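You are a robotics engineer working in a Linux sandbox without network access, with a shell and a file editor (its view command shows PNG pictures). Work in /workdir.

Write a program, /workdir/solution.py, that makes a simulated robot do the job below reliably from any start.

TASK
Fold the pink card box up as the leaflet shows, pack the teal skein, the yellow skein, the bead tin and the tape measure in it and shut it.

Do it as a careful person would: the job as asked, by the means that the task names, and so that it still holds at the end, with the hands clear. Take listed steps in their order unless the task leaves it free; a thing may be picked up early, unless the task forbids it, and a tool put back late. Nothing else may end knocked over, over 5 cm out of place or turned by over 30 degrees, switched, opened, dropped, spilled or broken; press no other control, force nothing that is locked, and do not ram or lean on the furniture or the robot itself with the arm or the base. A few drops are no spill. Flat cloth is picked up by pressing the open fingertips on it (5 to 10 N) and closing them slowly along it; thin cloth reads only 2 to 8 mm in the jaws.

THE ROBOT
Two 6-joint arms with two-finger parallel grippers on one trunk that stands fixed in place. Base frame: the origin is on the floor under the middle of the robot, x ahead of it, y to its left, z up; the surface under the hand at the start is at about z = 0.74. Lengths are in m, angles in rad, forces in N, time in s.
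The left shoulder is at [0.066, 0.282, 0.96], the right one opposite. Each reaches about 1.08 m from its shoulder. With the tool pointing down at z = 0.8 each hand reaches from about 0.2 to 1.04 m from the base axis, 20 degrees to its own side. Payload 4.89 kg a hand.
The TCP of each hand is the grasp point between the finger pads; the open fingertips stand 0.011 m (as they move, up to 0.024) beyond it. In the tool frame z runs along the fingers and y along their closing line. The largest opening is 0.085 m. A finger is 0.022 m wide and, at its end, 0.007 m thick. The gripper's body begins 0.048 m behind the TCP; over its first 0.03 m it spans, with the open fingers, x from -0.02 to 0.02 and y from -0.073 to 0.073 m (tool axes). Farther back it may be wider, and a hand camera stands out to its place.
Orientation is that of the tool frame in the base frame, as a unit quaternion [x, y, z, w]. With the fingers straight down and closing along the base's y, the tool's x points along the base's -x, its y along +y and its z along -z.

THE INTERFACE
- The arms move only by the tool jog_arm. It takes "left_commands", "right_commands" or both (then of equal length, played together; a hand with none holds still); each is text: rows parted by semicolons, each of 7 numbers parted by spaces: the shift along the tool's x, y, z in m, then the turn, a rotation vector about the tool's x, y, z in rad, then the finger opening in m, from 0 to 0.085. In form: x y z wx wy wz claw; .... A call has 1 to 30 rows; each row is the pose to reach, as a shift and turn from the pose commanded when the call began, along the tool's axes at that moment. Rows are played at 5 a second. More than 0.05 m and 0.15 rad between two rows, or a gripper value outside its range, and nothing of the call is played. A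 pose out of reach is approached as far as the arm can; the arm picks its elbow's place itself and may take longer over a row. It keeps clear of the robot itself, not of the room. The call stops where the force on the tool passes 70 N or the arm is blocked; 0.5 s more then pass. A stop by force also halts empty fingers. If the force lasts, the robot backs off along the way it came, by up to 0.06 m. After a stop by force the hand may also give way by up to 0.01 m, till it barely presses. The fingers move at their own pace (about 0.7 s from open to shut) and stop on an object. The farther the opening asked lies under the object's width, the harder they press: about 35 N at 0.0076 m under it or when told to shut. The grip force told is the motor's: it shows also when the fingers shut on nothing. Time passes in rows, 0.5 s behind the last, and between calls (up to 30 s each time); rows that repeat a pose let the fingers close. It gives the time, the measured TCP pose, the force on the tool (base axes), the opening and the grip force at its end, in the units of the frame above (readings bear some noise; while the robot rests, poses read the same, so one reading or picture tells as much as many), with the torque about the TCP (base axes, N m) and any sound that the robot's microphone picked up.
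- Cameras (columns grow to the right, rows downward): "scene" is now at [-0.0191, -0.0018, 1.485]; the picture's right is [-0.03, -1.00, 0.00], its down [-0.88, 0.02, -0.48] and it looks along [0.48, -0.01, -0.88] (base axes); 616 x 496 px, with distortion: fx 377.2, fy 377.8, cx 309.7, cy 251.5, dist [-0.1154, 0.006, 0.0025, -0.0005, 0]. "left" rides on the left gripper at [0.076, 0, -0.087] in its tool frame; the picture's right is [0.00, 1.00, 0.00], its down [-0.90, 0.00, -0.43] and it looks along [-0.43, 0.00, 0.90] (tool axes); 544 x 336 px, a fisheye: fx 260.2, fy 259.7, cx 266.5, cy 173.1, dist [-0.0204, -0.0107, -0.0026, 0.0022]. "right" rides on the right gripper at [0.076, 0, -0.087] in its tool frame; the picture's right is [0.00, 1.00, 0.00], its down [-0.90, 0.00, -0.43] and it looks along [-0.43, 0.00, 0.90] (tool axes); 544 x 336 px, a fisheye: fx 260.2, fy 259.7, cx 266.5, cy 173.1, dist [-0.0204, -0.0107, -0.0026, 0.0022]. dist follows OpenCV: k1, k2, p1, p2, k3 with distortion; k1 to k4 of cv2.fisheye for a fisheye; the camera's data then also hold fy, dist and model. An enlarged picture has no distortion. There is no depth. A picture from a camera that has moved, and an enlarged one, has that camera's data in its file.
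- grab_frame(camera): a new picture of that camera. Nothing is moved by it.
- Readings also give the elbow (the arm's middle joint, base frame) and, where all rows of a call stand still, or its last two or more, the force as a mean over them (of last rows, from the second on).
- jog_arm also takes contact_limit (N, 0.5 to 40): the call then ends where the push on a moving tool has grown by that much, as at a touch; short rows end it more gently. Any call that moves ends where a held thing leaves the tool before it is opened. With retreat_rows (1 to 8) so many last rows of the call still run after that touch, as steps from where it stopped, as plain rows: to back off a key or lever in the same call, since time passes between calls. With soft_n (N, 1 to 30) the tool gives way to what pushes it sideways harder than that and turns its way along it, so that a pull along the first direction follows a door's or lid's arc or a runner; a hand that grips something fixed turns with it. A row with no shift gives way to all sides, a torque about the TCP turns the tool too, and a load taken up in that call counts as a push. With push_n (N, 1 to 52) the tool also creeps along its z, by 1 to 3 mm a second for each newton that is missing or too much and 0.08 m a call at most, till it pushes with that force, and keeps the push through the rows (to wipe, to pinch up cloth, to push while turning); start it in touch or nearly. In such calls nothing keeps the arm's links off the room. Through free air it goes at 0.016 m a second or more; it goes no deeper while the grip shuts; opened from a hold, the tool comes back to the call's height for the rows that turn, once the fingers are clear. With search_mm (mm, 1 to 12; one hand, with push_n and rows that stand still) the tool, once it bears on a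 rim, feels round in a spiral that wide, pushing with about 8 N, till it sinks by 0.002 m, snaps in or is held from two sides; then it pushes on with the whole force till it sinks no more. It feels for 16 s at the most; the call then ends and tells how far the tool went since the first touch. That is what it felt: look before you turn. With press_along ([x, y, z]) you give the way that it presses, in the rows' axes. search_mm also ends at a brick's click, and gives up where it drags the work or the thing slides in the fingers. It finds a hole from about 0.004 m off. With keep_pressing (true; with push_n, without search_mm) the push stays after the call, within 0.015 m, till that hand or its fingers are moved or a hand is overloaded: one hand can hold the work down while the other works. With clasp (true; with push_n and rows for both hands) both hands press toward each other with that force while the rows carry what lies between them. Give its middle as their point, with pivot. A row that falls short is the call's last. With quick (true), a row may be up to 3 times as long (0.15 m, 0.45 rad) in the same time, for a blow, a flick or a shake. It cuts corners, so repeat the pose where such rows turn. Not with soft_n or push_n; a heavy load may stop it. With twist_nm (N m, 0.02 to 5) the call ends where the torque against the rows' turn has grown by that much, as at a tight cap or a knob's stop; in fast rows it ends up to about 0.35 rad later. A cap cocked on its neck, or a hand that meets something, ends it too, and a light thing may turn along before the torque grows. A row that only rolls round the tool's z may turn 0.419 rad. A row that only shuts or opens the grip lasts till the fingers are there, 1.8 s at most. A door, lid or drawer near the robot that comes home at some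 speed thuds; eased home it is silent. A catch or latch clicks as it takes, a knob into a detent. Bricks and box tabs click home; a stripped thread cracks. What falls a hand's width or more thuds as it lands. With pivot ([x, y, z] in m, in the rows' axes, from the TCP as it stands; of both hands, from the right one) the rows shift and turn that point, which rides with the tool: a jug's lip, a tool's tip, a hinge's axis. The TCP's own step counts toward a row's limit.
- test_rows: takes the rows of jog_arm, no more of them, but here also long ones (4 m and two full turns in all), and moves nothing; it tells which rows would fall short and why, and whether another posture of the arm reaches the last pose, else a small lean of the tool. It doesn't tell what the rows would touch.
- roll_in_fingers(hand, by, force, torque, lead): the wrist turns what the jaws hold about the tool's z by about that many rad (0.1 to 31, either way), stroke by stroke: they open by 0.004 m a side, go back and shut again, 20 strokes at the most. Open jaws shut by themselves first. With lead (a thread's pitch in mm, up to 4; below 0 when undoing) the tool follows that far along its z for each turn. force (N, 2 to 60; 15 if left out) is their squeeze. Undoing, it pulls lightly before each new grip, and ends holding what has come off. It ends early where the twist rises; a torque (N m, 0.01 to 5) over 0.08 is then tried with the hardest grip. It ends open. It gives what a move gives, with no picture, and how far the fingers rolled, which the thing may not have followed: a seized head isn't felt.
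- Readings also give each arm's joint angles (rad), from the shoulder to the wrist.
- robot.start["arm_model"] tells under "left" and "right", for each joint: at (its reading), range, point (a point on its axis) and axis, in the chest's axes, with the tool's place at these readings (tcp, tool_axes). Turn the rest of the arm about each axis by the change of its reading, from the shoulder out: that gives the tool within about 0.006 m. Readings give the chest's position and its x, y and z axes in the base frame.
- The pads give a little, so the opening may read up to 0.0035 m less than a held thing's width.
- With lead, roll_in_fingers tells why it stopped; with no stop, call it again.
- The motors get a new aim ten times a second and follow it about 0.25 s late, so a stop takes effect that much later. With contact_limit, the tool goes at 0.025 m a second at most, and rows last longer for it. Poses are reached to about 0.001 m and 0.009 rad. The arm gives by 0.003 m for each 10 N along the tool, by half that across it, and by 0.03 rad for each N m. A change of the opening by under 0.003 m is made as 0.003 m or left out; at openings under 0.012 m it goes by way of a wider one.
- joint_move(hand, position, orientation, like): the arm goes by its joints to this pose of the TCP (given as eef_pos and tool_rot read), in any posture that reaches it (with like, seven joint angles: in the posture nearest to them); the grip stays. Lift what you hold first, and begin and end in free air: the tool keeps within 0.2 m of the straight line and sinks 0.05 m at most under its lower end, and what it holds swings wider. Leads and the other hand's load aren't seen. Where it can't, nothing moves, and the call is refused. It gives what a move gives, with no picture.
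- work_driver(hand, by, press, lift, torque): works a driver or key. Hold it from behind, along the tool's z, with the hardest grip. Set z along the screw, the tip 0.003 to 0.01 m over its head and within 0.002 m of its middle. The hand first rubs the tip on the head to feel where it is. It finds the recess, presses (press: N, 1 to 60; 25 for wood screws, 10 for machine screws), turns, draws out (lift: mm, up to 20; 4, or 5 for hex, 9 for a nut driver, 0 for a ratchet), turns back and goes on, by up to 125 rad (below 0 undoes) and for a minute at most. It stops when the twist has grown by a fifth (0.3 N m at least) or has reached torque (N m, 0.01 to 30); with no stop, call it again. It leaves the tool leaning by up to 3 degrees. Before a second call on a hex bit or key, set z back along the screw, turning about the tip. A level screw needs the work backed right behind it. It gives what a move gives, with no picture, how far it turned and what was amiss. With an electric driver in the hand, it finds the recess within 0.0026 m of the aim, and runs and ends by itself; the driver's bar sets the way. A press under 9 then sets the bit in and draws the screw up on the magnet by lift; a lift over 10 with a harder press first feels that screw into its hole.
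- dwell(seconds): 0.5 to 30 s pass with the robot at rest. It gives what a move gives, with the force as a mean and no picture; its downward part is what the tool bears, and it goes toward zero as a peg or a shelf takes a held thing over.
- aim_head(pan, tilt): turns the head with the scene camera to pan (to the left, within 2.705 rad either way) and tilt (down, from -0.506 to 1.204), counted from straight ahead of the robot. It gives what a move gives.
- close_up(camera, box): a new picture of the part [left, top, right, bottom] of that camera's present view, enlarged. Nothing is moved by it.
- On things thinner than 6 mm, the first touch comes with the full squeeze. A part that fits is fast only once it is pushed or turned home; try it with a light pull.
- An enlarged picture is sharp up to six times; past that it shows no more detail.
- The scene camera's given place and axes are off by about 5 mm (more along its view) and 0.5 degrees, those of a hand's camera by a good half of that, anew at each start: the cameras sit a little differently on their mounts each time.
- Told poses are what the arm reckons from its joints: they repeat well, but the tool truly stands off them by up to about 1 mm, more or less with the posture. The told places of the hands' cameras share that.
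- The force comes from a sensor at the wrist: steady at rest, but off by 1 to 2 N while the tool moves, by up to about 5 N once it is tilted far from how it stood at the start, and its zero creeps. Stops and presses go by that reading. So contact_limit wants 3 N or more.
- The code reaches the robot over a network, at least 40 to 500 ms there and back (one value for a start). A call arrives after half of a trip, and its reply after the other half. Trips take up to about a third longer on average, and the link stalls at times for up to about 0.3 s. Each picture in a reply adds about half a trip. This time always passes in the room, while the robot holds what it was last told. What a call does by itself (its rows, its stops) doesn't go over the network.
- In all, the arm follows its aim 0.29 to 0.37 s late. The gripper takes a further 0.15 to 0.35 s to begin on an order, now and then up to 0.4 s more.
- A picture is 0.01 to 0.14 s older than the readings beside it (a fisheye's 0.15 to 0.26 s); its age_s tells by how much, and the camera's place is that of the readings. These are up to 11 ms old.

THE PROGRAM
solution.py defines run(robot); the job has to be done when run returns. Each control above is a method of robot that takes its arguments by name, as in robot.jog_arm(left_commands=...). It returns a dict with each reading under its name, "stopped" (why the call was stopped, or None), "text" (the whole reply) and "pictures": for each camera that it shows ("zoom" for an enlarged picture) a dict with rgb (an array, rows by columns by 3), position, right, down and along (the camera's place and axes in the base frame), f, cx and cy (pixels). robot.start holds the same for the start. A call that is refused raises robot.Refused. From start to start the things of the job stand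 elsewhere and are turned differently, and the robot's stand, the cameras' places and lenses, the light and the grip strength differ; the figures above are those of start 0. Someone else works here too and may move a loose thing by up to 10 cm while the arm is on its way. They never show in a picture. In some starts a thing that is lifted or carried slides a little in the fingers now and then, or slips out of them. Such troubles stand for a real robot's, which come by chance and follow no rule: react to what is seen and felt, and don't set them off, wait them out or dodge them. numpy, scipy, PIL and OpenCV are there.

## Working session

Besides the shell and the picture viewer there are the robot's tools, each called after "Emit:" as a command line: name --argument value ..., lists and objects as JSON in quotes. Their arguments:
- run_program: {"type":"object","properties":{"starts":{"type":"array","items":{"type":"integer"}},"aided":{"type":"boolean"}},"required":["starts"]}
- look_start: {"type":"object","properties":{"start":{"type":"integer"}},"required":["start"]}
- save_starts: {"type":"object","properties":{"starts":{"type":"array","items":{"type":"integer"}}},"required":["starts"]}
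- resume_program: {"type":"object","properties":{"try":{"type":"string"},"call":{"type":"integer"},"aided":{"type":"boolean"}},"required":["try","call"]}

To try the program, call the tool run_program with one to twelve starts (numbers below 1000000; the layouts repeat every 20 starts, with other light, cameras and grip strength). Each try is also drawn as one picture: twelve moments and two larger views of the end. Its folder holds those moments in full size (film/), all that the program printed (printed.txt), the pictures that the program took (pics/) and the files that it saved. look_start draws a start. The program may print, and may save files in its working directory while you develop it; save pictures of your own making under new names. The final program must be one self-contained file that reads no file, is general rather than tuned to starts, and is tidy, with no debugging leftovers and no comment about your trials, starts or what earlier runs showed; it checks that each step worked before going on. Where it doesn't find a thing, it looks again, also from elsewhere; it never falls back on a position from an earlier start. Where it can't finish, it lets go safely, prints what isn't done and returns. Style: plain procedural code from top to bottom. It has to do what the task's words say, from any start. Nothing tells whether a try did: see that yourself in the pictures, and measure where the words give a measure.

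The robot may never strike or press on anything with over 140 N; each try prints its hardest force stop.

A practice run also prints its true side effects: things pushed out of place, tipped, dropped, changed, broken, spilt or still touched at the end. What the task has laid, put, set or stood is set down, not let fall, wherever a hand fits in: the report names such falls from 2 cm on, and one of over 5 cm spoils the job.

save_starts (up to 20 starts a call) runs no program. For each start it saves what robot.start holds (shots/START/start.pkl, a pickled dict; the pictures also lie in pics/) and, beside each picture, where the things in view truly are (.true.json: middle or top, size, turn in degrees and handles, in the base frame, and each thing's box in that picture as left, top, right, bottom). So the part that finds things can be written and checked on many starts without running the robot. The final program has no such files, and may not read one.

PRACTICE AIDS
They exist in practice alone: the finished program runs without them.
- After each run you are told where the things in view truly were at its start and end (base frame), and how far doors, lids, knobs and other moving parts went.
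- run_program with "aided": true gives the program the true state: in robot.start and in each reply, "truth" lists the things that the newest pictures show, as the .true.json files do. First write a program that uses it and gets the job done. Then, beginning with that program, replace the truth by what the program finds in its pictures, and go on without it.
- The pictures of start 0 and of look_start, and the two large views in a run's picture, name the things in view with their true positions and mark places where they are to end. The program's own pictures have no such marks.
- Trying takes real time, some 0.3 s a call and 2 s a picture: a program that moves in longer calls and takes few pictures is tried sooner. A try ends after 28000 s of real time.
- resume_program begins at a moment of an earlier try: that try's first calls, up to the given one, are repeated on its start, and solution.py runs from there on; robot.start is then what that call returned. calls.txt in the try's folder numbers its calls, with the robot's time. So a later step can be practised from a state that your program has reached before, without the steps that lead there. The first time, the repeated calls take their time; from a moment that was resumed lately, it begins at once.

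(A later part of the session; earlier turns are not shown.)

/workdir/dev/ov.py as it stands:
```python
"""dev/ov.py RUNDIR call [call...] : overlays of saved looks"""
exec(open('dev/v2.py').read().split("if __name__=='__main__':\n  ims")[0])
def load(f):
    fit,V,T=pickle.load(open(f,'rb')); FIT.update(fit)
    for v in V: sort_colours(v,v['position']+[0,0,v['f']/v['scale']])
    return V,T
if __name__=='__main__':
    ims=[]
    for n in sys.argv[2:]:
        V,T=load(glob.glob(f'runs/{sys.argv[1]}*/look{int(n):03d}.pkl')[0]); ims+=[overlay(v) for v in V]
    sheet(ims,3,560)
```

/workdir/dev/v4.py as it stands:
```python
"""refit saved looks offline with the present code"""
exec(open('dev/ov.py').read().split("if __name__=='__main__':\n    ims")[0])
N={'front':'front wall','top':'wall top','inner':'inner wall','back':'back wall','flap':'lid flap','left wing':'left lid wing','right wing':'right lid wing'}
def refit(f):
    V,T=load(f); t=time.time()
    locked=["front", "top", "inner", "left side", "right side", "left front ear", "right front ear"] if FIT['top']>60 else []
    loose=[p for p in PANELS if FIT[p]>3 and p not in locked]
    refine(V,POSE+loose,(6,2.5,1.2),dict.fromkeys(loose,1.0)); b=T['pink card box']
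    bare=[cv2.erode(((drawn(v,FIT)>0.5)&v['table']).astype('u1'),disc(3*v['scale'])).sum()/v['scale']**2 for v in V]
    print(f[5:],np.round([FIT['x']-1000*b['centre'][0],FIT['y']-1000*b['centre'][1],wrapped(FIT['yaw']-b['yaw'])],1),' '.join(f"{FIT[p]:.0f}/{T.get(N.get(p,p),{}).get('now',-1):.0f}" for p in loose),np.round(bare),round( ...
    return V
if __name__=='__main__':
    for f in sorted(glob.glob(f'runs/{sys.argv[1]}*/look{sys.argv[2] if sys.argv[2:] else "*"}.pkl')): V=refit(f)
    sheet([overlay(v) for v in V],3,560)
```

Emit:
run_program --starts '[3,5,15,16]' --aided true

```text
start 3: the program ran to its end; ended at 668 s after 286 calls; force stops 0; side effects: none; picture: runs/040_start3/film.png
truly, at the start (base frame, m): pink card box middle [0.356, -0.029, 0.741], turned -104.0 degrees; skein middle [0.362, 0.21, 0.757], turned 55.0 degrees; pink card box inside top [0.358, -0.029, 0.743], turned -104.0 degrees; skein middle [0.3, 0.261, 0.757], turned 46.0 degrees; bead tin middle [0.412, -0.267, 0.756], turned 92.0 degrees; tape measure middle [0.494, -0.272, 0.754], turned 114.0 degrees; pink card box lid flap middle [0.591, -0.087, 0.741], turned to 0.0 degrees (shut 90.0, open 0.0); pink card box left back ear middle [0.464, 0.053, 0.741], turned to 0.0 degrees (shut 90.0, open 0.0); pink card box right lid wing middle [0.497, -0.161, 0.741], turned to 0.0 degrees (shut 90.0, open 0.0); skein board middle [0.331, 0.236, 0.743], turned 50.0 degrees; pink card box left lid wing middle [0.543, 0.022, 0.741], turned to 0.0 degrees (shut 90.0, open 0.0); pink card box left side middle [0.382, 0.074, 0.741], turned to -0.0 degrees (shut 90.0, open 0.0); notions board middle [0.453, -0.271, 0.743], turned 84.0 degrees; box leaflet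 middle [0.805, 0.038, 0.873], turned -80.0 degrees; pink card box lid middle [0.517, -0.069, 0.741], turned to -0.0 degrees (shut 90.0, open 0.0); pink card box left front ear middle [0.297, 0.095, 0.741], turned to -0.0 degrees (shut 90.0, open 0.0)
truly, at the end (base frame, m): pink card box middle [0.376, 0.002, 0.742], turned -91.0 degrees; skein middle [0.362, 0.21, 0.757], turned 55.0 degrees; pink card box inside top [0.378, 0.002, 0.743], turned -91.0 degrees; skein middle [0.3, 0.261, 0.757], turned 46.0 degrees; bead tin middle [0.412, -0.267, 0.756], turned 92.0 degrees; tape measure middle [0.494, -0.272, 0.754], turned 114.0 degrees; notions board middle [0.453, -0.271, 0.743], turned 84.0 degrees; pink card box right lid wing middle [0.512, -0.077, 0.819], turned to 92.1 degrees (shut 90.0, open 0.0); pink card box left lid wing middle [0.516, 0.078, 0.819], turned to 84.9 degrees (shut 90.0, open 0.0); skein board middle [0.331, 0.236, 0.743], turned 50.0 degrees; pink card box lid flap middle [0.566, -0.002, 0.856], turned to 56.9 degrees (shut 90.0, open 0.0); pink card box left side middle [0.378, 0.084, 0.766], turned to 89.0 degrees (shut 90.0, open 0.0); pink card box right side middle [0.374, -0.079, 0.766], turned to 89.0 degrees (shut 90.0, open 0.0); pink card box left back ear middle [0.438, 0.056, 0.766], turned to 84.2 degrees (shut 90.0, open 0.0); pink card box right back ear middle [0.435, -0.054, 0.766], turned to 84.2 degrees (shut 90.0, open 0.0); pink card box lid middle [0.522, -0.001, 0.803], turned to 1.2 degrees (shut 90.0, open 0.0)
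truly, parts that move: pink card box lid flap turns from 90 (shut) to 0 (open) degrees: 0 at the start, 0 to 100.3 on the way, 56.9 at the end; pink card box left back ear turns from 90 (shut) to 0 (open) degrees: 0 at the start, -3 to 141.1 on the way, 84.2 at the end; pink card box right lid wing turns from 90 (shut) to 0 (open) degrees: 0 at the start, 0 to 158.9 on the way, 92.1 at the end; pink card box left lid wing turns from 90 (shut) to 0 (open) degrees: 0 at the start, 0 to 158.3 on the way, 84.9 at the end; pink card box left side turns from 90 (shut) to 0 (open) degrees: -0 at the start, -0 to 136 on the way, 89 at the end; pink card box lid turns from 90 (shut) to 0 (open) degrees: -0 at the start, -0 to 8.2 on the way, 1.2 at the end; pink card box left front ear turns from 90 (shut) to 0 (open) degrees: -0 at the start, -3.1 to 138.2 on the way, 89.6 at the end; pink card box right back ear turns from 90 (shut) to 0 (open) degrees: 0 at the start, -4.4 to 139.4 on the way, 84.2 at the end
[0] call 0 t=0 finding the box
    21 survey (355.2 -29.0 -103.8) err(-0.8 -0.0 0.2) z 739.7 edge 200
[1] call 21 t=56 folding up one side
    40     (355.0 -27.5 -103.8) err(-1.0 0.5 0.2) rs 78/79
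[2] call 40 t=101 folding up the other side
    plan tray 12 (430.0 -20.0 -90.0) (15.0 20.0 22.4 -45.0)
    plan tray 12 (430.0 -20.0 -90.0) (18.0 22.4 22.4 -45.0)
    72     (429.5 -22.6 -89.5) err(-0.5 -0.6 0.5) ls 78/79
[3] call 72 t=174 folding in the left ears
    92     (429.5 -23.0 -89.6) err(-0.5 -0.0 0.4) lfe 80/79 lbe 80/82
[4] call 92 t=220 folding in the right ears
    112     (428.7 -22.5 -89.6) err(-0.3 -0.5 0.4) rfe 80/80 rbe 80/80
[5] call 112 t=266 creasing the inner wall
    131     (429.6 -21.9 -89.2) err(-0.4 0.1 0.8) inner 82/82
[6] call 131 t=310 folding up the front wall
While folding up the front wall: stopped in row 10 (left hand): the arm was blocked (hand on the other arm); the commanded pose is now the measured one
    154     (430.3 -23.2 -89.4) err(-0.7 -0.2 0.6) front 50/49
[7] call 154 t=368 locking the front wall
    172 ['heard: click, click']
[8] call 178 t=428 creasing the left wing
    plan lid 10 (360.0 0.0 -90.0) (30.4 15.8 15.8 -7.1)
    plan lid 8 (380.0 0.0 -90.0) (25.0 30.0 30.0 -10.0)
    208     (379.4 -2.3 -90.1) err(0.4 -1.3 -0.1) lw 92/92
[9] call 208 t=499 creasing the right wing
    226     (378.4 -1.4 -90.0) err(-0.6 -0.4 -0.0) rw 94/93
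[10] call 226 t=540 creasing the flap
    244     (376.6 0.0 -90.7) err(-0.4 -1.0 0.3) flap 55/57
[11] call 244 t=582 folding up the back wall
    262     (375.5 2.3 -90.7) err(-0.5 0.3 0.3) back 36/35

start 5: the program ran to its end; ended at 674 s after 290 calls; force stops 0; side effects: none; picture: runs/040_start5/film.png
truly, at the start (base frame, m): pink card box middle [0.438, 0.074, 0.741], turned 114.0 degrees; skein middle [0.569, 0.364, 0.757], turned -165.0 degrees; pink card box inside top [0.437, 0.073, 0.743], turned 114.0 degrees; skein middle [0.584, 0.285, 0.757], turned -174.0 degrees; bead tin middle [0.425, -0.298, 0.756], turned 159.0 degrees; tape measure middle [0.463, -0.225, 0.754], turned -179.0 degrees; skein board middle [0.576, 0.324, 0.743], turned -170.0 degrees; pink card box left side middle [0.481, -0.023, 0.741], turned to -0.0 degrees (shut 90.0, open 0.0); notions board middle [0.446, -0.262, 0.743], turned 151.0 degrees; pink card box left front ear middle [0.561, 0.013, 0.741], turned to -0.0 degrees (shut 90.0, open 0.0); pink card box left back ear middle [0.403, -0.057, 0.741], turned to 0.0 degrees (shut 90.0, open 0.0); box leaflet middle [0.885, 0.176, 0.873], turned -95.0 degrees; pink card box left lid wing middle [0.322, -0.081, 0.741], turned to 0.0 degrees (shut 90.0, open 0.0); pink card box front wall middle [0.517, 0.108, 0.741], turned to -0.0 degrees (shut 90.0, open 0.0); pink card box back wall middle [0.36, 0.039, 0.741], turned to 0.0 degrees (shut 90.0, open 0.0); pink card box wall top middle [0.542, 0.12, 0.741], turned to 0.0 degrees (shut 90.0, open 0.0)
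truly, at the end (base frame, m): pink card box middle [0.426, 0.003, 0.741], turned -92.0 degrees; skein middle [0.569, 0.364, 0.757], turned -165.0 degrees; pink card box inside top [0.428, 0.003, 0.743], turned -92.0 degrees; skein middle [0.584, 0.285, 0.757], turned -174.0 degrees; bead tin middle [0.425, -0.298, 0.756], turned 159.0 degrees; tape measure middle [0.463, -0.225, 0.754], turned -179.0 degrees; notions board middle [0.446, -0.262, 0.743], turned 151.0 degrees; pink card box right lid wing middle [0.565, -0.079, 0.816], turned to 91.8 degrees (shut 90.0, open 0.0); pink card box left lid wing middle [0.57, 0.076, 0.816], turned to 86.2 degrees (shut 90.0, open 0.0); skein board middle [0.576, 0.324, 0.743], turned -170.0 degrees; pink card box left side middle [0.429, 0.085, 0.766], turned to 88.7 degrees (shut 90.0, open 0.0); pink card box right side middle [0.423, -0.079, 0.766], turned to 88.8 degrees (shut 90.0, open 0.0); pink card box left back ear middle [0.489, 0.056, 0.766], turned to 83.4 degrees (shut 90.0, open 0.0); pink card box right back ear middle [0.485, -0.055, 0.766], turned to 83.6 degrees (shut 90.0, open 0.0); pink card box lid flap middle [0.621, -0.004, 0.851], turned to 56.6 degrees (shut 90.0, open 0.0); pink card box left front ear middle [0.37, 0.057, 0.766], turned to 89.9 degrees (shut 90.0, open 0.0)
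truly, parts that move: pink card box left side turns from 90 (shut) to 0 (open) degrees: -0 at the start, -0 to 135.8 on the way, 88.7 at the end; pink card box left front ear turns from 90 (shut) to 0 (open) degrees: -0 at the start, -2.8 to 137.7 on the way, 89.9 at the end; pink card box left back ear turns from 90 (shut) to 0 (open) degrees: 0 at the start, -2.8 to 136.9 on the way, 83.4 at the end; pink card box left lid wing turns from 90 (shut) to 0 (open) degrees: 0 at the start, 0 to 159.1 on the way, 86.2 at the end; pink card box front wall turns from 90 (shut) to 0 (open) degrees: -0 at the start, -0 to 90.5 on the way, 89.4 at the end; pink card box back wall turns from 90 (shut) to 0 (open) degrees: 0 at the start, -0.5 to 78.1 on the way, 33.7 at the end; pink card box wall top turns from 90 (shut) to 0 (open) degrees: 0 at the start, -0.1 to 94.1 on the way, 82.8 at the end; pink card box right front ear turns from 90 (shut) to 0 (open) degrees: -0 at the start, -2.1 to 138.5 on the way, 89.6 at the end
[0] call 0 t=0 finding the box
    21 survey (438.8 73.1 113.1) err(0.8 -0.9 -0.9) z 739.6 edge 300
[1] call 21 t=54 folding up one side
    40     (439.9 75.0 112.8) err(1.9 -0.0 -1.2) ls 77/78
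[2] call 40 t=101 folding up the other side
    plan tray 70 (500.0 0.0 270.0) (5.0 15.0 20.6 -570.0)
    plan tray 70 (500.0 0.0 270.0) (5.0 15.0 22.4 -570.0)
    73     (496.9 0.4 268.7) err(-0.1 -0.6 -1.3) rs 76/78
[3] call 73 t=190 folding in the left ears
    93     (495.5 -0.4 268.9) err(-0.5 -0.4 -1.1) lfe 81/80 lbe 77/79
[4] call 93 t=235 folding in the right ears
    113     (495.8 0.0 268.8) err(-0.2 -1.0 -1.2) rfe 80/80 rbe 80/82
[5] call 113 t=281 creasing the inner wall
    132     (496.5 -0.3 268.8) err(-0.5 -1.3 -1.2) inner 88/82
[6] call 132 t=324 folding up the front wall
While folding up the front wall: stopped in row 10 (left hand): the arm was blocked (hand on the other arm); the commanded pose is now the measured one
    156     (496.0 -2.1 -91.9) err(-1.0 -2.1 -0.9) front 49/48
[7] call 156 t=382 locking the front wall
    175 ['heard: click, click']
[8] call 182 t=442 creasing the left wing
    plan lid 7 (440.0 0.0 -90.0) (25.0 5.0 5.0 -38.1)
    plan lid 8 (430.0 0.0 -90.0) (30.0 -5.0 -5.0 -36.4)
    212     (429.8 0.1 -90.9) err(-0.2 0.1 -0.9) lw 95/93
[9] call 212 t=512 creasing the right wing
    230     (429.4 0.8 -90.8) err(0.4 0.8 -0.8) rw 91/93
[10] call 230 t=552 creasing the flap
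    248     (427.1 3.6 -91.3) err(0.1 1.6 -0.3) flap 57/57
[11] call 248 t=592 folding up the back wall
    266     (426.3 3.0 -92.5) err(0.3 0.0 -0.5) back 34/34

start 15: the program crashed; ended at 578 s after 231 calls; force stops 0; side effects: kit box right dust is still touched; picture: runs/040_start15/film.png
truly, at the start (base frame, m): pink card box middle [0.748, 0.062, 0.741], turned -59.0 degrees; skein middle [0.58, 0.311, 0.757], turned -102.0 degrees; pink card box inside top [0.749, 0.063, 0.743], turned -59.0 degrees; skein middle [0.656, 0.288, 0.757], turned -111.0 degrees; bead tin middle [0.738, -0.287, 0.756], turned -100.0 degrees; tape measure middle [0.659, -0.264, 0.754], turned -78.0 degrees; notions board middle [0.698, -0.274, 0.743], turned -108.0 degrees; skein board middle [0.618, 0.3, 0.743], turned -107.0 degrees; pink card box left front ear middle [0.618, 0.107, 0.741], turned to -0.0 degrees (shut 90.0, open 0.0); pink card box left side middle [0.693, 0.152, 0.741], turned to -0.0 degrees (shut 90.0, open 0.0); pink card box right front ear middle [0.728, -0.074, 0.741], turned to -0.0 degrees (shut 90.0, open 0.0); pink card box left back ear middle [0.766, 0.196, 0.741], turned to 0.0 degrees (shut 90.0, open 0.0); pink card box wall top middle [0.651, 0.003, 0.741], turned to -0.0 degrees (shut 90.0, open 0.0); pink card box inner wall middle [0.628, -0.011, 0.741], turned to 0.0 degrees (shut 90.0, open 0.0); pink card box front wall middle [0.674, 0.017, 0.741], turned to -0.0 degrees (shut 90.0, open 0.0); pink card box right side middle [0.802, -0.029, 0.741], turned to -0.0 degrees (shut 90.0, open 0.0)
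truly, at the end (base frame, m): pink card box middle [0.34, -0.021, 0.1], turned -139.0 degrees; skein middle [0.58, 0.311, 0.757], turned -102.0 degrees; pink card box inside top [0.338, -0.02, 0.098], turned -139.0 degrees; skein middle [0.656, 0.288, 0.757], turned -111.0 degrees; bead tin middle [0.738, -0.329, 0.756], turned -73.0 degrees; tape measure middle [0.659, -0.264, 0.754], turned -77.0 degrees; skein board middle [0.618, 0.3, 0.743], turned -107.0 degrees; notions board middle [0.698, -0.275, 0.743], turned -108.0 degrees
truly, parts that move: pink card box left front ear turns from 90 (shut) to 0 (open) degrees: -0 at the start, -1.8 to 137.3 on the way, 79.2 at the end; pink card box left side turns from 90 (shut) to 0 (open) degrees: -0 at the start, -0 to 135.2 on the way, 77.9 at the end; pink card box right front ear turns from 90 (shut) to 0 (open) degrees: -0 at the start, -3.7 to 138.4 on the way, 79.8 at the end; pink card box left back ear turns from 90 (shut) to 0 (open) degrees: 0 at the start, -1.8 to 139.2 on the way, 79.4 at the end; pink card box wall top turns from 90 (shut) to 0 (open) degrees: -0 at the start, -3.6 to 14.5 on the way, -0.7 at the end; pink card box inner wall turns from 90 (shut) to 0 (open) degrees: 0 at the start, 0 to 141.9 on the way, 66.9 at the end; pink card box front wall turns from 90 (shut) to 0 (open) degrees: -0 at the start, -0 to 90.5 on the way, 80.5 at the end; pink card box right side turns from 90 (shut) to 0 (open) degrees: -0 at the start, -0 to 136.3 on the way, 78.4 at the end
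be 78/80
[4] call 90 t=218 folding in the right ears
    110     (709.8 28.9 -80.3) err(-0.2 -0.1 -0.3) rfe 80/80 rbe 79/81
[5] call 110 t=264 creasing the inner wall
    129     (711.8 28.1 -80.5) err(-0.2 -0.9 -0.5) inner 85/81
[6] call 129 t=310 folding up the front wall
While folding up the front wall: the left hand did not reach its place
While folding up the front wall: the left hand did not reach its place
    plan tray 1 (710.0 30.0 -80.0) (10.0 41.2 41.2 2.4)
    plan tray 1 (710.0 30.0 -80.0) (10.0 40.3 40.3 2.4)
    168     (708.6 29.5 -80.3) err(-0.4 -0.5 -0.3) front 49/49
[7] call 168 t=401 locking the front wall
While locking the front wall: the box does not look as it should
    194 ['heard: thud']
    plan tray 56 (710.0 -80.0 -90.0) (15.0 18.0 18.0 -630.0)
    plan tray 56 (710.0 -80.0 -90.0) (15.0 18.0 18.0 -630.0)
While locking the front wall: the box does not look as it should
    plan tray 55 (710.0 -80.0 -90.0) (15.0 29.2 29.2 -650.0)
    plan tray 55 (710.0 -80.0 -90.0) (15.0 29.2 29.2 -650.0)
    217 ['heard: thud']
While locking the front wall: the box does not look as it should
    plan tray 72 (710.0 30.0 -80.0) (10.0 -163.8 -163.8 -308.2)
    plan tray 72 (710.0 30.0 -80.0) (10.0 -163.8 -163.8 -308.2)
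While locking the front wall: the right hand did not reach its place
Not done: locking the front wall; creasing the left wing; creasing the right wing; creasing the flap; folding up the back wall
Traceback (most recent call last):
  File "solution.py", line 1025, in run
    _run(robot)
    ~~~~^^^^^^^
  File "solution.py", line 967, in run
    let_go()
    ~~~~~~^^
  File "solution.py", line 940, in let_go
    park(*HANDS)
    ~~~~^^^^^^^^
  File "solution.py", line 321, in park
    travel({hand: world_pose(np.array([470, -290 * SIGN[hand], FIT["z"] + 320]), -UP, heading(180), 50)
    ~~~~~~^^^^^^^^^^^^^^^^^^^^^^^^^^^^^^^^^^^^^^^^^^^^^^^^^^^^^^^^^^^^^^^^^^^^^^^^^^^^^^^^^^^^^^^^^^^^^
  File "solution.py", line 307, in travel
    check_arrival(goals)
    ~~~~~~~~~~~~~^^^^^^^
  File "solution.py", line 294, in check_arrival
    raise Failed(f"the {hand} hand did not reach its place")
<run_path>.Failed: the right hand did not reach its place

start 16: the program ran to its end; ended at 633 s after 288 calls; force stops 0; side effects: none; picture: runs/040_start16/film.png
truly, at the start (base frame, m): pink card box middle [0.465, -0.08, 0.741], turned -20.0 degrees; skein middle [0.416, 0.299, 0.757], turned 171.0 degrees; pink card box inside top [0.466, -0.078, 0.743], turned -20.0 degrees; skein middle [0.397, 0.221, 0.757], turned 162.0 degrees; bead tin middle [0.481, -0.402, 0.756], turned -61.0 degrees; tape measure middle [0.405, -0.433, 0.754], turned -39.0 degrees; notions board middle [0.442, -0.417, 0.743], turned -69.0 degrees; pink card box right front ear middle [0.535, -0.198, 0.741], turned to -0.0 degrees (shut 90.0, open 0.0); pink card box lid flap middle [0.546, 0.148, 0.741], turned to 0.0 degrees (shut 90.0, open 0.0); pink card box lid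 middle [0.521, 0.077, 0.741], turned to -0.0 degrees (shut 90.0, open 0.0); box leaflet middle [0.802, -0.153, 0.873], turned -87.0 degrees; pink card box inner wall middle [0.418, -0.212, 0.741], turned to 0.0 degrees (shut 90.0, open 0.0); pink card box right lid wing middle [0.611, 0.048, 0.741], turned to 0.0 degrees (shut 90.0, open 0.0); pink card box left lid wing middle [0.433, 0.111, 0.741], turned to 0.0 degrees (shut 90.0, open 0.0); pink card box wall top middle [0.427, -0.187, 0.741], turned to -0.0 degrees (shut 90.0, open 0.0); pink card box back wall middle [0.494, 0.001, 0.741], turned to -0.0 degrees (shut 90.0, open 0.0)
truly, at the end (base frame, m): pink card box middle [0.356, 0.003, 0.741], turned -92.0 degrees; skein middle [0.416, 0.299, 0.757], turned 171.0 degrees; pink card box inside top [0.358, 0.003, 0.743], turned -92.0 degrees; skein middle [0.397, 0.221, 0.757], turned 162.0 degrees; bead tin middle [0.481, -0.402, 0.756], turned -61.0 degrees; tape measure middle [0.405, -0.433, 0.754], turned -39.0 degrees; pink card box right lid wing middle [0.491, -0.079, 0.818], turned to 91.3 degrees (shut 90.0, open 0.0); pink card box left lid wing middle [0.497, 0.076, 0.818], turned to 85.7 degrees (shut 90.0, open 0.0); skein board middle [0.406, 0.26, 0.743], turned 166.0 degrees; notions board middle [0.442, -0.417, 0.743], turned -69.0 degrees; pink card box lid flap middle [0.546, -0.005, 0.856], turned to 55.4 degrees (shut 90.0, open 0.0); pink card box left side middle [0.359, 0.085, 0.766], turned to 88.7 degrees (shut 90.0, open 0.0); pink card box left back ear middle [0.42, 0.056, 0.766], turned to 83.3 degrees (shut 90.0, open 0.0); pink card box right back ear middle [0.415, -0.055, 0.766], turned to 83.3 degrees (shut 90.0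, open 0.0); pink card box right side middle [0.353, -0.079, 0.766], turned to 88.7 degrees (shut 90.0, open 0.0); pink card box lid middle [0.503, -0.003, 0.802], turned to 4.1 degrees (shut 90.0, open 0.0)
truly, parts that move: pink card box right front ear turns from 90 (shut) to 0 (open) degrees: -0 at the start, -4.8 to 137.5 on the way, 89.9 at the end; pink card box lid flap turns from 90 (shut) to 0 (open) degrees: 0 at the start, 0 to 98 on the way, 55.4 at the end; pink card box lid turns from 90 (shut) to 0 (open) degrees: -0 at the start, -0.2 to 10.3 on the way, 4.1 at the end; pink card box inner wall turns from 90 (shut) to 0 (open) degrees: 0 at the start, 0 to 142.4 on the way, 97.4 at the end; pink card box right lid wing turns from 90 (shut) to 0 (open) degrees: 0 at the start, 0 to 159 on the way, 91.3 at the end; pink card box left lid wing turns from 90 (shut) to 0 (open) degrees: 0 at the start, 0 to 160.3 on the way, 85.7 at the end; pink card box wall top turns from 90 (shut) to 0 (open) degrees: -0 at the start, -0.2 to 94.2 on the way, 81.7 at the end; pink card box back wall turns from 90 (shut) to 0 (open) degrees: -0 at the start, -0.4 to 77.2 on the way, 33.4 at the end
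[0] call 0 t=0 finding the box
    21 survey (464.7 -80.5 -20.7) err(-0.3 -0.5 -0.7) z 739.6 edge 200
[1] call 21 t=49 folding up one side
    40     (464.7 -81.3 -21.2) err(-0.3 -1.3 -1.2) ls 79/78
[2] call 40 t=95 folding up the other side
    plan tray 27 (420.0 -30.0 -90.0) (25.0 10.0 10.0 -230.0)
    plan tray 27 (420.0 -30.0 -90.0) (25.0 10.0 10.0 -230.0)
    72     (420.3 -28.9 -91.3) err(1.3 -0.9 -1.3) rs 79/79
[3] call 72 t=169 folding in the left ears
    92     (418.1 -28.8 -91.2) err(0.1 0.2 -1.2) lfe 79/80 lbe 79/79
[4] call 92 t=212 folding in the right ears
    112     (420.4 -28.7 -91.4) err(1.4 -0.7 -1.4) rfe 79/79 rbe 79/81
[5] call 112 t=256 creasing the inner wall
    130     (421.8 -29.3 -91.0) err(0.8 -1.3 -1.0) inner 86/82
[6] call 130 t=296 folding up the front wall
While folding up the front wall: stopped in row 10 (left hand): the arm was blocked (hand on the other arm); the commanded pose is now the measured one
    153     (421.2 -30.1 -90.9) err(1.2 -1.1 -0.9) front 50/50
[7] call 153 t=352 locking the front wall
    173 ['heard: click, click']
[8] call 180 t=411 creasing the left wing
    plan lid 10 (360.0 0.0 -90.0) (30.0 10.0 10.0 -26.9)
    plan lid 10 (360.0 0.0 -90.0) (25.0 5.0 5.0 -25.0)
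    210     (360.0 1.5 -91.5) err(0.0 2.5 -1.5) lw 94/93
[9] call 210 t=479 creasing the right wing
    228     (360.6 2.1 -91.4) err(1.6 2.1 -1.4) rw 91/92
[10] call 228 t=517 creasing the flap
    246     (358.7 4.2 -92.0) err(1.7 2.2 -1.0) flap 57/55
[11] call 246 t=556 folding up the back wall
    264     (357.8 3.7 -93.5) err(1.8 0.7 -1.5) back 37/34
```

```bash
cd /workdir
sed -n '/^129 look/,/^196 /p' runs/040_start15/trace.txt | cut -c1-170 | grep -v "^1[45][0-9] [a-z_]*:\(6\|7\)" ; echo; sed -n '/^131 look/,/^137 /p' runs/040_start3/trace.txt | cut -c1-200; sed -n '/^244 look/,/^263 /p' runs/040_start3/trace.txt | cut -c1-200
```

```text
129 look (711.8 28.1 -80.5) err(-0.2 -0.9 -0.5) inner 85/81 ls 75/75 lfe 79/80 lbe 79/80 rs 73/75 rfe 80/80 rbe 79/81
129     (711.8 28.1 -80.5) err(-0.2 -0.9 -0.5) inner 85/81
130 approach:608 l(-0.9 -94.6 84.3) F(-18.2 -28.0 7.5) w10 | r(12.1 -33.1 82.3) F(17.2 28.7 -8.4) w34  
131 approach:608 l(-4.8 -97.1 84.2) F(-17.8 -32.7 10.8) w0 | r(14.2 -37.2 80.9) F(17.9 33.1 -11.6) w37  
132 let_go:939 l(-2.1 -92.9 114.5) F(-14.9 -34.8 8.0) w12 | r(20.2 -34.8 112.1) F(14.8 35.7 -8.9) w48  
133 park:321 l(-281.7 -175.0 336.1) F(-0.1 0.4 -1.1) w50 | r(251.7 -316.3 316.6) F(0.4 1.2 -0.8) w49  
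134 let_go:939 l(-280.5 -173.2 368.2) F(-0.4 0.6 -1.2) w62 | r(250.0 -318.8 349.3) F(0.0 0.7 -1.3) w61  
135 park:321 l(-298.4 -195.8 320.0) F(-0.2 0.5 -0.4) w50 | r(274.0 -290.4 319.9) F(-0.3 0.6 -0.3) w50  
136 park:321 l(-298.2 -194.9 320.2) F(-0.4 0.3 -0.5) w50 | r(274.0 -291.3 320.0) F(0.4 1.0 0.4) w50  
138 park:321 l(-297.5 -198.9 319.2) F(-0.7 0.9 -0.8) w50 | r(273.8 -295.3 320.0) F(0.1 0.9 -0.1) w50  
142 look (711.9 29.1 -80.4) err(-0.1 0.1 -0.4) inner 82/81 ls 75/75 lfe 79/80 lbe 79/80 rs 73/75 rfe 80/80 rbe 79/81
147 rise:316 l(-87.9 11.9 82.7) F(0.2 -0.2 -0.5) w36 | r(272.6 -292.2 319.9) F(0.7 0.2 -0.1) w50  
149 look (709.0 29.5 -80.2) err(0.0 -0.5 -0.2) inner 82/81 ls 74/74 lfe 80/80 lbe 78/80 rs 73/75 rfe 81/80 rbe 79/81
154 look (708.9 29.1 -80.1) err(-0.1 -0.9 -0.1) inner 84/81 ls 73/74 lfe 79/80 lbe 79/80 rs 73/75 rfe 81/80 rbe 79/81
160 lift_edge:716 l(0.6 35.6 7.1) F(-0.7 3.6 28.4) w0 | r(-0.5 -109.3 38.7) F(-1.0 -11.0 6.0) w36  
161 lift_edge:717 l(0.5 35.6 7.2) F(-0.9 3.1 29.0) w0 | r(-0.5 -134.7 39.0) F(-1.8 0.3 -1.2) w36  
162 fold:748 l(0.7 35.6 7.1) F(-0.8 3.2 28.8) w0 | r(-0.2 -72.6 36.9) F(-1.0 -3.4 0.6) w36  
163 fold:749 l(0.7 35.6 7.1) F(-0.5 3.2 28.7) w0 | r(-0.1 -72.5 36.9) F(-1.2 -3.4 0.6) w36  
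164 fold:751 l(0.6 35.6 7.2) F(-0.7 3.1 29.0) w0 | r(-0.0 -128.1 21.4) F(-0.2 1.1 -1.3) w36  
165 rise:316 l(-1.2 31.4 104.9) F(0.3 -0.1 -0.7) w0 | r(-0.4 -127.4 105.1) F(-0.3 0.5 -1.8) w36  
168 look (708.6 29.5 -80.3) err(-0.4 -0.5 -0.3) front 49/49 inner 83/75 ls 73/74 lfe 79/80 lbe 80/80 rs 72/74 rfe 81/80 rbe 79/81
168     (708.6 29.5 -80.3) err(-0.4 -0.5 -0.3) front 49/49
169 approach:608 l(-0.5 33.6 105.9) F(0.4 -0.2 -0.6) w0 | r(-0.0 -83.0 104.9) F(-0.3 2.1 -1.6) w85  
172 look (708.5 29.6 -80.4) err(-0.5 -0.4 -0.4) front 48/49 inner 80/75 ls 73/74 lfe 79/80 lbe 80/80 rs 72/74 rfe 81/80 rbe 79/81
173 approach:610 l(1.2 32.4 12.8) F(-0.1 0.3 0.1) w0 | r(-0.2 -82.9 56.4) F(-0.4 1.9 -1.9) w85  
174 hold_down:699 l(0.8 32.6 7.3) F(-2.7 -6.3 26.2) w0 | r(-0.3 -83.8 56.4) F(-0.1 -0.3 0.3) w85  
175 hold_down:702 l(0.8 32.7 7.2) F(0.2 -2.9 30.9) w0 | r(-0.3 -83.8 56.4) F(-0.3 -0.1 0.2) w85  
176 lock_front_wall:849 l(0.8 32.7 7.2) F(0.2 -3.2 31.2) w0 | r(0.3 -34.2 68.1) F(-0.8 -3.8 0.2) w85  
177 lock_front_wall:852 l(1.3 34.0 7.9) F(-0.0 -0.8 3.9) w0 | r(0.3 -41.7 45.6) F(-1.2 -1.9 4.4) w39 stopped in row 22 (right hand): the held thing left the tool 
178 lock_front_wall:852 l(1.3 33.7 7.1) F(1.2 1.7 33.6) w0 | r(-0.2 -49.9 34.6) F(-0.5 4.3 24.4) w47  
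179 lock_front_wall:855 l(-0.8 28.7 83.6) F(-0.1 -0.3 -0.8) w0 | r(-0.2 -50.7 33.3) F(-0.6 2.0 23.5) w47  
180 lock_front_wall:855 l(-58.4 -57.6 66.6) F(-0.2 -0.6 2.7) w0 | r(-1.9 -53.0 28.6) F(-4.1 -1.9 15.7) w47  
181 lock_front_wall:856 l(-58.5 -56.3 59.3) F(-3.5 -6.3 33.8) w0 | r(-1.3 -52.6 24.6) F(-5.5 4.1 4.8) w47  
182 lock_front_wall:857 l(-57.6 -56.0 58.4) F(-0.6 -6.4 30.5) w0 | r(-0.5 -53.5 22.6) F(-3.2 2.9 1.7) w48  
183 lock_front_wall:858 l(-57.5 -56.5 59.3) F(0.0 -0.4 2.5) w0 | r(-0.2 -54.1 22.5) F(-1.6 -1.1 4.0) w48  
184 lock_front_wall:859 l(-57.5 -56.5 59.5) F(-0.3 -0.6 2.5) w0 | r(-0.1 -57.5 18.9) F(0.6 0.7 8.1) w47  
185 lock_front_wall:860 l(-57.6 -55.1 54.0) F(-0.2 -1.9 19.5) w0 | r(0.1 -58.1 16.1) F(0.2 2.5 2.5) w46  
186 lock_front_wall:861 l(-57.5 -52.8 52.6) F(0.7 -2.6 43.1) w0 | r(0.5 -58.5 14.7) F(-1.2 5.9 0.9) w45  
187 lock_front_wall:862 l(-57.4 -52.7 51.6) F(0.7 -1.8 41.1) w0 | r(0.6 -59.2 13.8) F(-1.1 4.4 1.2) w44  
188 lock_front_wall:863 l(-57.4 -52.3 50.4) F(1.3 -0.0 37.6) w0 | r(0.8 -59.1 11.8) F(-2.0 2.5 1.1) w42  
189 rise:316 l(-58.5 -54.8 77.5) F(-0.2 3.2 3.1) w0 | r(-0.4 -59.7 76.7) F(-0.5 -5.9 -0.6) w29  
192 look (721.6 24.8 -82.1) err(20.6 6.8 -7.1) front 90/90 top 90/7 inner 90/141 ls 90/90 lfe 90/90 lbe 81/80 rs 90/90 rfe 90/90 rbe 80/80
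193 let_go:939 l(-80.0 -70.8 100.0) F(0.1 -0.6 2.6) w12 | r(-4.9 -70.8 106.3) F(-0.2 -2.4 0.1) w42  
194 park:321 l(-296.4 -214.1 318.7) F(0.0 -1.3 0.9) w50 | r(279.6 -292.7 315.0) F(-0.7 -1.8 1.5) w50  ['heard: thud']
195 park:321 l(-296.6 -213.1 319.7) F(0.0 -1.4 0.9) w50 | r(277.4 -291.3 320.3) F(-1.0 -1.9 0.9) w50  
197 park:321 l(469.4 250.8 319.8) F(-0.2 1.3 1.0) w50 | r(-101.4 144.0 320.4) F(0.3 1.8 0.6) w50  
199 approach:608 l(469.4 250.8 319.7) F(-0.3 0.9 1.3) w50 | r(-10.7 78.3 196.6) F(0.3 1.7 1.6) w36  
200 approach:608 l(469.5 250.9 319.7) F(-0.2 0.9 1.3) w50 | r(81.1 12.6 75.3) F(0.2 2.2 2.0) w36  
202 look (631.9 -210.9 82.5) err(167.9 -26.9 -179.5) front 90/80 top 90/-1 inner 90/67 ls 90/78 lfe 90/89 lbe 83/79 rs 90/78 rfe 90/80 rbe 81/80
203 let_go:939 l(476.3 225.9 352.8) F(-0.4 1.8 1.4) w62 | r(75.5 9.3 106.5) F(-0.6 1.9 1.2) w48  
204 park:321 l(475.6 226.0 335.8) F(-0.1 1.4 1.6) w50 | r(-12.1 79.7 213.8) F(0.4 1.3 2.0) w50  
205 park:321 l(475.3 225.9 320.6) F(0.0 1.2 1.4) w50 | r(-99.4 150.4 319.7) F(-0.0 2.4 1.0) w50  
206 park:321 l(475.3 225.9 320.6) F(-0.3 1.2 1.4) w50 | r(-99.6 150.4 319.7) F(-0.5 1.8 0.9) w50  
208 park:321 l(482.5 186.4 319.4) F(0.3 1.0 1.4) w50 | r(-96.8 159.5 320.8) F(-0.0 2.3 1.3) w50  
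210 approach:608 l(81.1 11.7 77.1) F(-0.2 1.1 1.6) w36 | r(-96.9 159.4 320.8) F(-0.3 1.7 0.9) w50  
212 look (627.4 -200.5 88.5) err(163.4 -16.5 -173.5) front 90/80 top 90/-1 inner 90/67 ls 90/78 lfe 90/79 lbe 86/79 rs 90/78 rfe 90/80 rbe 85/80
213 approach:610 l(81.8 11.0 25.2) F(0.2 1.7 2.3) w36 | r(-93.6 155.1 320.8) F(-0.1 1.8 0.9) w50  
214 slide:664 l(81.8 11.0 24.4) F(-0.2 0.1 -0.1) w0 | r(-93.6 155.1 320.7) F(-0.4 1.7 1.1) w50  
215 slide:667 l(101.8 -86.0 25.9) F(0.3 -0.8 -0.8) w0 | r(-93.6 155.1 320.8) F(0.1 2.1 0.7) w50  
216 slide:667 l(44.6 -58.3 25.3) F(0.3 -0.1 -0.8) w0 | r(-93.7 155.0 320.7) F(-0.1 2.0 1.0) w50  
217 slide:667 l(41.0 -92.3 25.6) F(-0.1 -0.1 -1.1) w0 | r(-93.7 155.2 320.8) F(0.4 1.9 1.2) w50  ['heard: thud']
218 slide:669 l(82.0 10.9 24.4) F(-0.4 0.5 -1.2) w36 | r(209.9 -240.2 320.8) F(-0.2 -2.0 0.8) w50  
219 rise:316 l(82.0 11.4 74.9) F(0.3 0.6 -1.7) w36 | r(209.9 -240.1 320.7) F(-0.2 -1.7 1.0) w50  
221 look (719.1 -81.2 -89.8) err(379.1 -60.2 49.2) front 90/80 top 90/-1 inner 90/67 ls 90/78 lfe 90/79 lbe 92/79 rs 90/78 rfe 90/80 rbe 91/80
222 let_go:939 l(81.2 2.0 107.6) F(0.1 0.5 -1.1) w48 | r(207.8 -250.1 353.1) F(0.1 -2.0 0.4) w62  
223 park:321 l(-145.7 -123.2 214.2) F(0.0 0.5 -1.4) w51 | r(207.9 -249.7 335.1) F(0.4 -1.3 1.9) w51  
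224 park:321 l(-372.7 -246.7 320.4) F(0.7 0.5 -1.4) w51 | r(208.2 -249.5 319.7) F(-0.3 -1.8 1.5) w51  
225 park:321 l(-371.6 -247.8 320.3) F(0.4 0.7 -1.1) w51 | r(207.3 -250.5 320.5) F(0.4 -1.5 1.4) w51  
227 park:321 l(-749.0 -42.2 320.3) F(0.3 0.2 -1.3) w51 | r(-462.6 -547.2 320.5) F(-1.5 -0.7 0.6) w51  
229 approach:608 l(-749.1 -42.7 320.6) F(0.1 0.2 -0.9) w51 | r(-192.4 -153.5 145.1) F(-1.6 -1.2 1.9) w35  
230 let_go:939 l(-749.4 -42.8 345.5) F(-0.0 0.1 -1.7) w63 | r(-193.3 -155.5 161.1) F(-1.3 -0.7 0.5) w47  
231 park:321 l(-748.7 -41.8 312.8) F(0.3 0.2 -1.1) w50 | r(-464.8 -549.6 301.8) F(-1.4 -1.1 0.9) w50  

131 look (429.6 -21.9 -89.2) err(-0.4 0.1 0.8) inner 82/82 ls 75/75 lfe 80/79 lbe 82/82 rs 76/76 rfe 80/80 rbe 80/80
131     (429.6 -21.9 -89.2) err(-0.4 0.1 0.8) inner 82/82
132 approach:608 l(-9.8 -30.6 79.6) F(0.2 1.0 -1.6) w36 | r(0.5 -101.9 81.8) F(-0.2 -0.6 0.2) w5 stopped in row 10 (left hand): the arm was blocked (hand on  
133 let_go:939 l(-18.2 -26.0 109.4) F(0.8 0.4 -2.9) w48 | r(1.5 -103.1 111.8) F(-0.4 -0.1 0.7) w17  
134 park:321 l(-310.3 42.3 322.9) F(-0.2 1.3 -2.0) w51 | r(267.4 36.8 320.8) F(-0.9 0.0 0.3) w50  
135 park:321 l(-311.2 45.2 320.4) F(-0.4 0.5 -1.1) w51 | r(268.3 36.7 320.9) F(-0.7 0.0 0.0) w50  
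137 approach:608 l(-0.1 -140.0 83.3) F(-0.6 0.8 -1.7) w36 | r(0.1 32.6 81.9) F(-2.7 -1.0 1.9) w0  
244 look (376.6 0.0 -90.7) err(-0.4 -1.0 0.3) front 90/89 top 90/93 inner 90/86 flap 55/57 ls 90/91 lfe 90/90 lbe 83/81 lw 91/92 rs 90/91 rfe 90/90 rbe 81/80 rw 92/93
244     (376.6 0.0 -90.7) err(-0.4 -1.0 0.3) flap 55/57
245 approach:608 l(-33.6 -14.4 76.4) F(0.8 0.3 -0.8) w0 | r(76.0 180.7 75.9) F(-1.4 -0.6 1.5) w36  
248 look (375.8 0.7 -90.7) err(-1.2 -0.3 0.3) front 90/89 top 90/93 inner 90/86 flap 53/57 ls 90/91 lfe 90/90 lbe 81/81 lw 92/92 rs 90/91 rfe 90/90 rbe 80/80 rw 92/93
249 approach:610 l(-33.9 -15.1 12.2) F(0.6 0.3 -0.2) w0 | r(76.0 181.6 20.5) F(-1.1 -0.6 1.5) w36  
250 hold_down:699 l(-33.2 -15.1 6.5) F(0.1 -2.6 14.5) w0 | r(76.0 181.5 20.5) F(0.1 -0.4 0.3) w36  
251 hold_down:702 l(-33.2 -15.0 6.5) F(0.3 0.0 14.0) w0 | r(75.9 181.5 20.4) F(0.1 -0.1 0.3) w36  
252 raise_back_wall:895 l(-33.2 -15.0 6.5) F(-0.0 0.2 14.0) w0 | r(76.7 181.8 20.5) F(0.9 1.4 -0.2) w3  
253 raise_back_wall:896 l(-33.0 -15.5 6.5) F(-0.3 -1.8 15.3) w0 | r(77.0 58.7 123.3) F(7.5 6.9 -5.7) w3  
254 raise_back_wall:896 l(-32.8 -16.5 6.9) F(-1.2 -4.4 16.6) w0 | r(78.5 53.5 123.1) F(11.5 9.2 -4.9) w3  
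255 raise_back_wall:898 l(-33.9 -16.7 6.6) F(-3.3 -4.6 17.3) w0 | r(78.1 52.6 122.8) F(10.1 7.8 -5.8) w3  
256 raise_back_wall:899 l(-34.6 -15.3 6.3) F(-4.1 -1.5 15.8) w0 | r(76.3 109.2 112.2) F(3.9 1.1 -3.6) w3  
257 raise_back_wall:900 l(-34.5 -15.3 6.3) F(-3.9 -1.7 15.9) w0 | r(75.9 109.5 112.4) F(3.1 1.6 -3.3) w35  
258 raise_back_wall:902 l(-34.5 -15.3 6.3) F(-4.3 -1.6 16.5) w0 | r(73.7 80.9 153.7) F(3.2 1.8 -4.2) w35  
259 rise:316 l(-33.4 -16.3 172.4) F(0.0 -0.7 -0.6) w0 | r(73.3 81.2 172.6) F(3.0 2.0 -4.0) w35  
262 look (375.5 2.3 -90.7) err(-0.5 0.3 0.3) front 90/89 top 90/88 inner 90/91 back 36/35 lid 4/1 flap 52/57 ls 90/89 lfe 90/90 lbe 82/84 lw 94/92 rs 90/89 rfe 90/90 rbe 81/84 rw 92/92
262     (375.5 2.3 -90.7) err(-0.5 0.3 0.3) back 36/35
263 let_go:939 l(-43.4 -15.6 199.9) F(0.0 -0.7 0.0) w12 | r(74.2 63.7 199.3) F(2.5 1.9 -4.1) w47  
```

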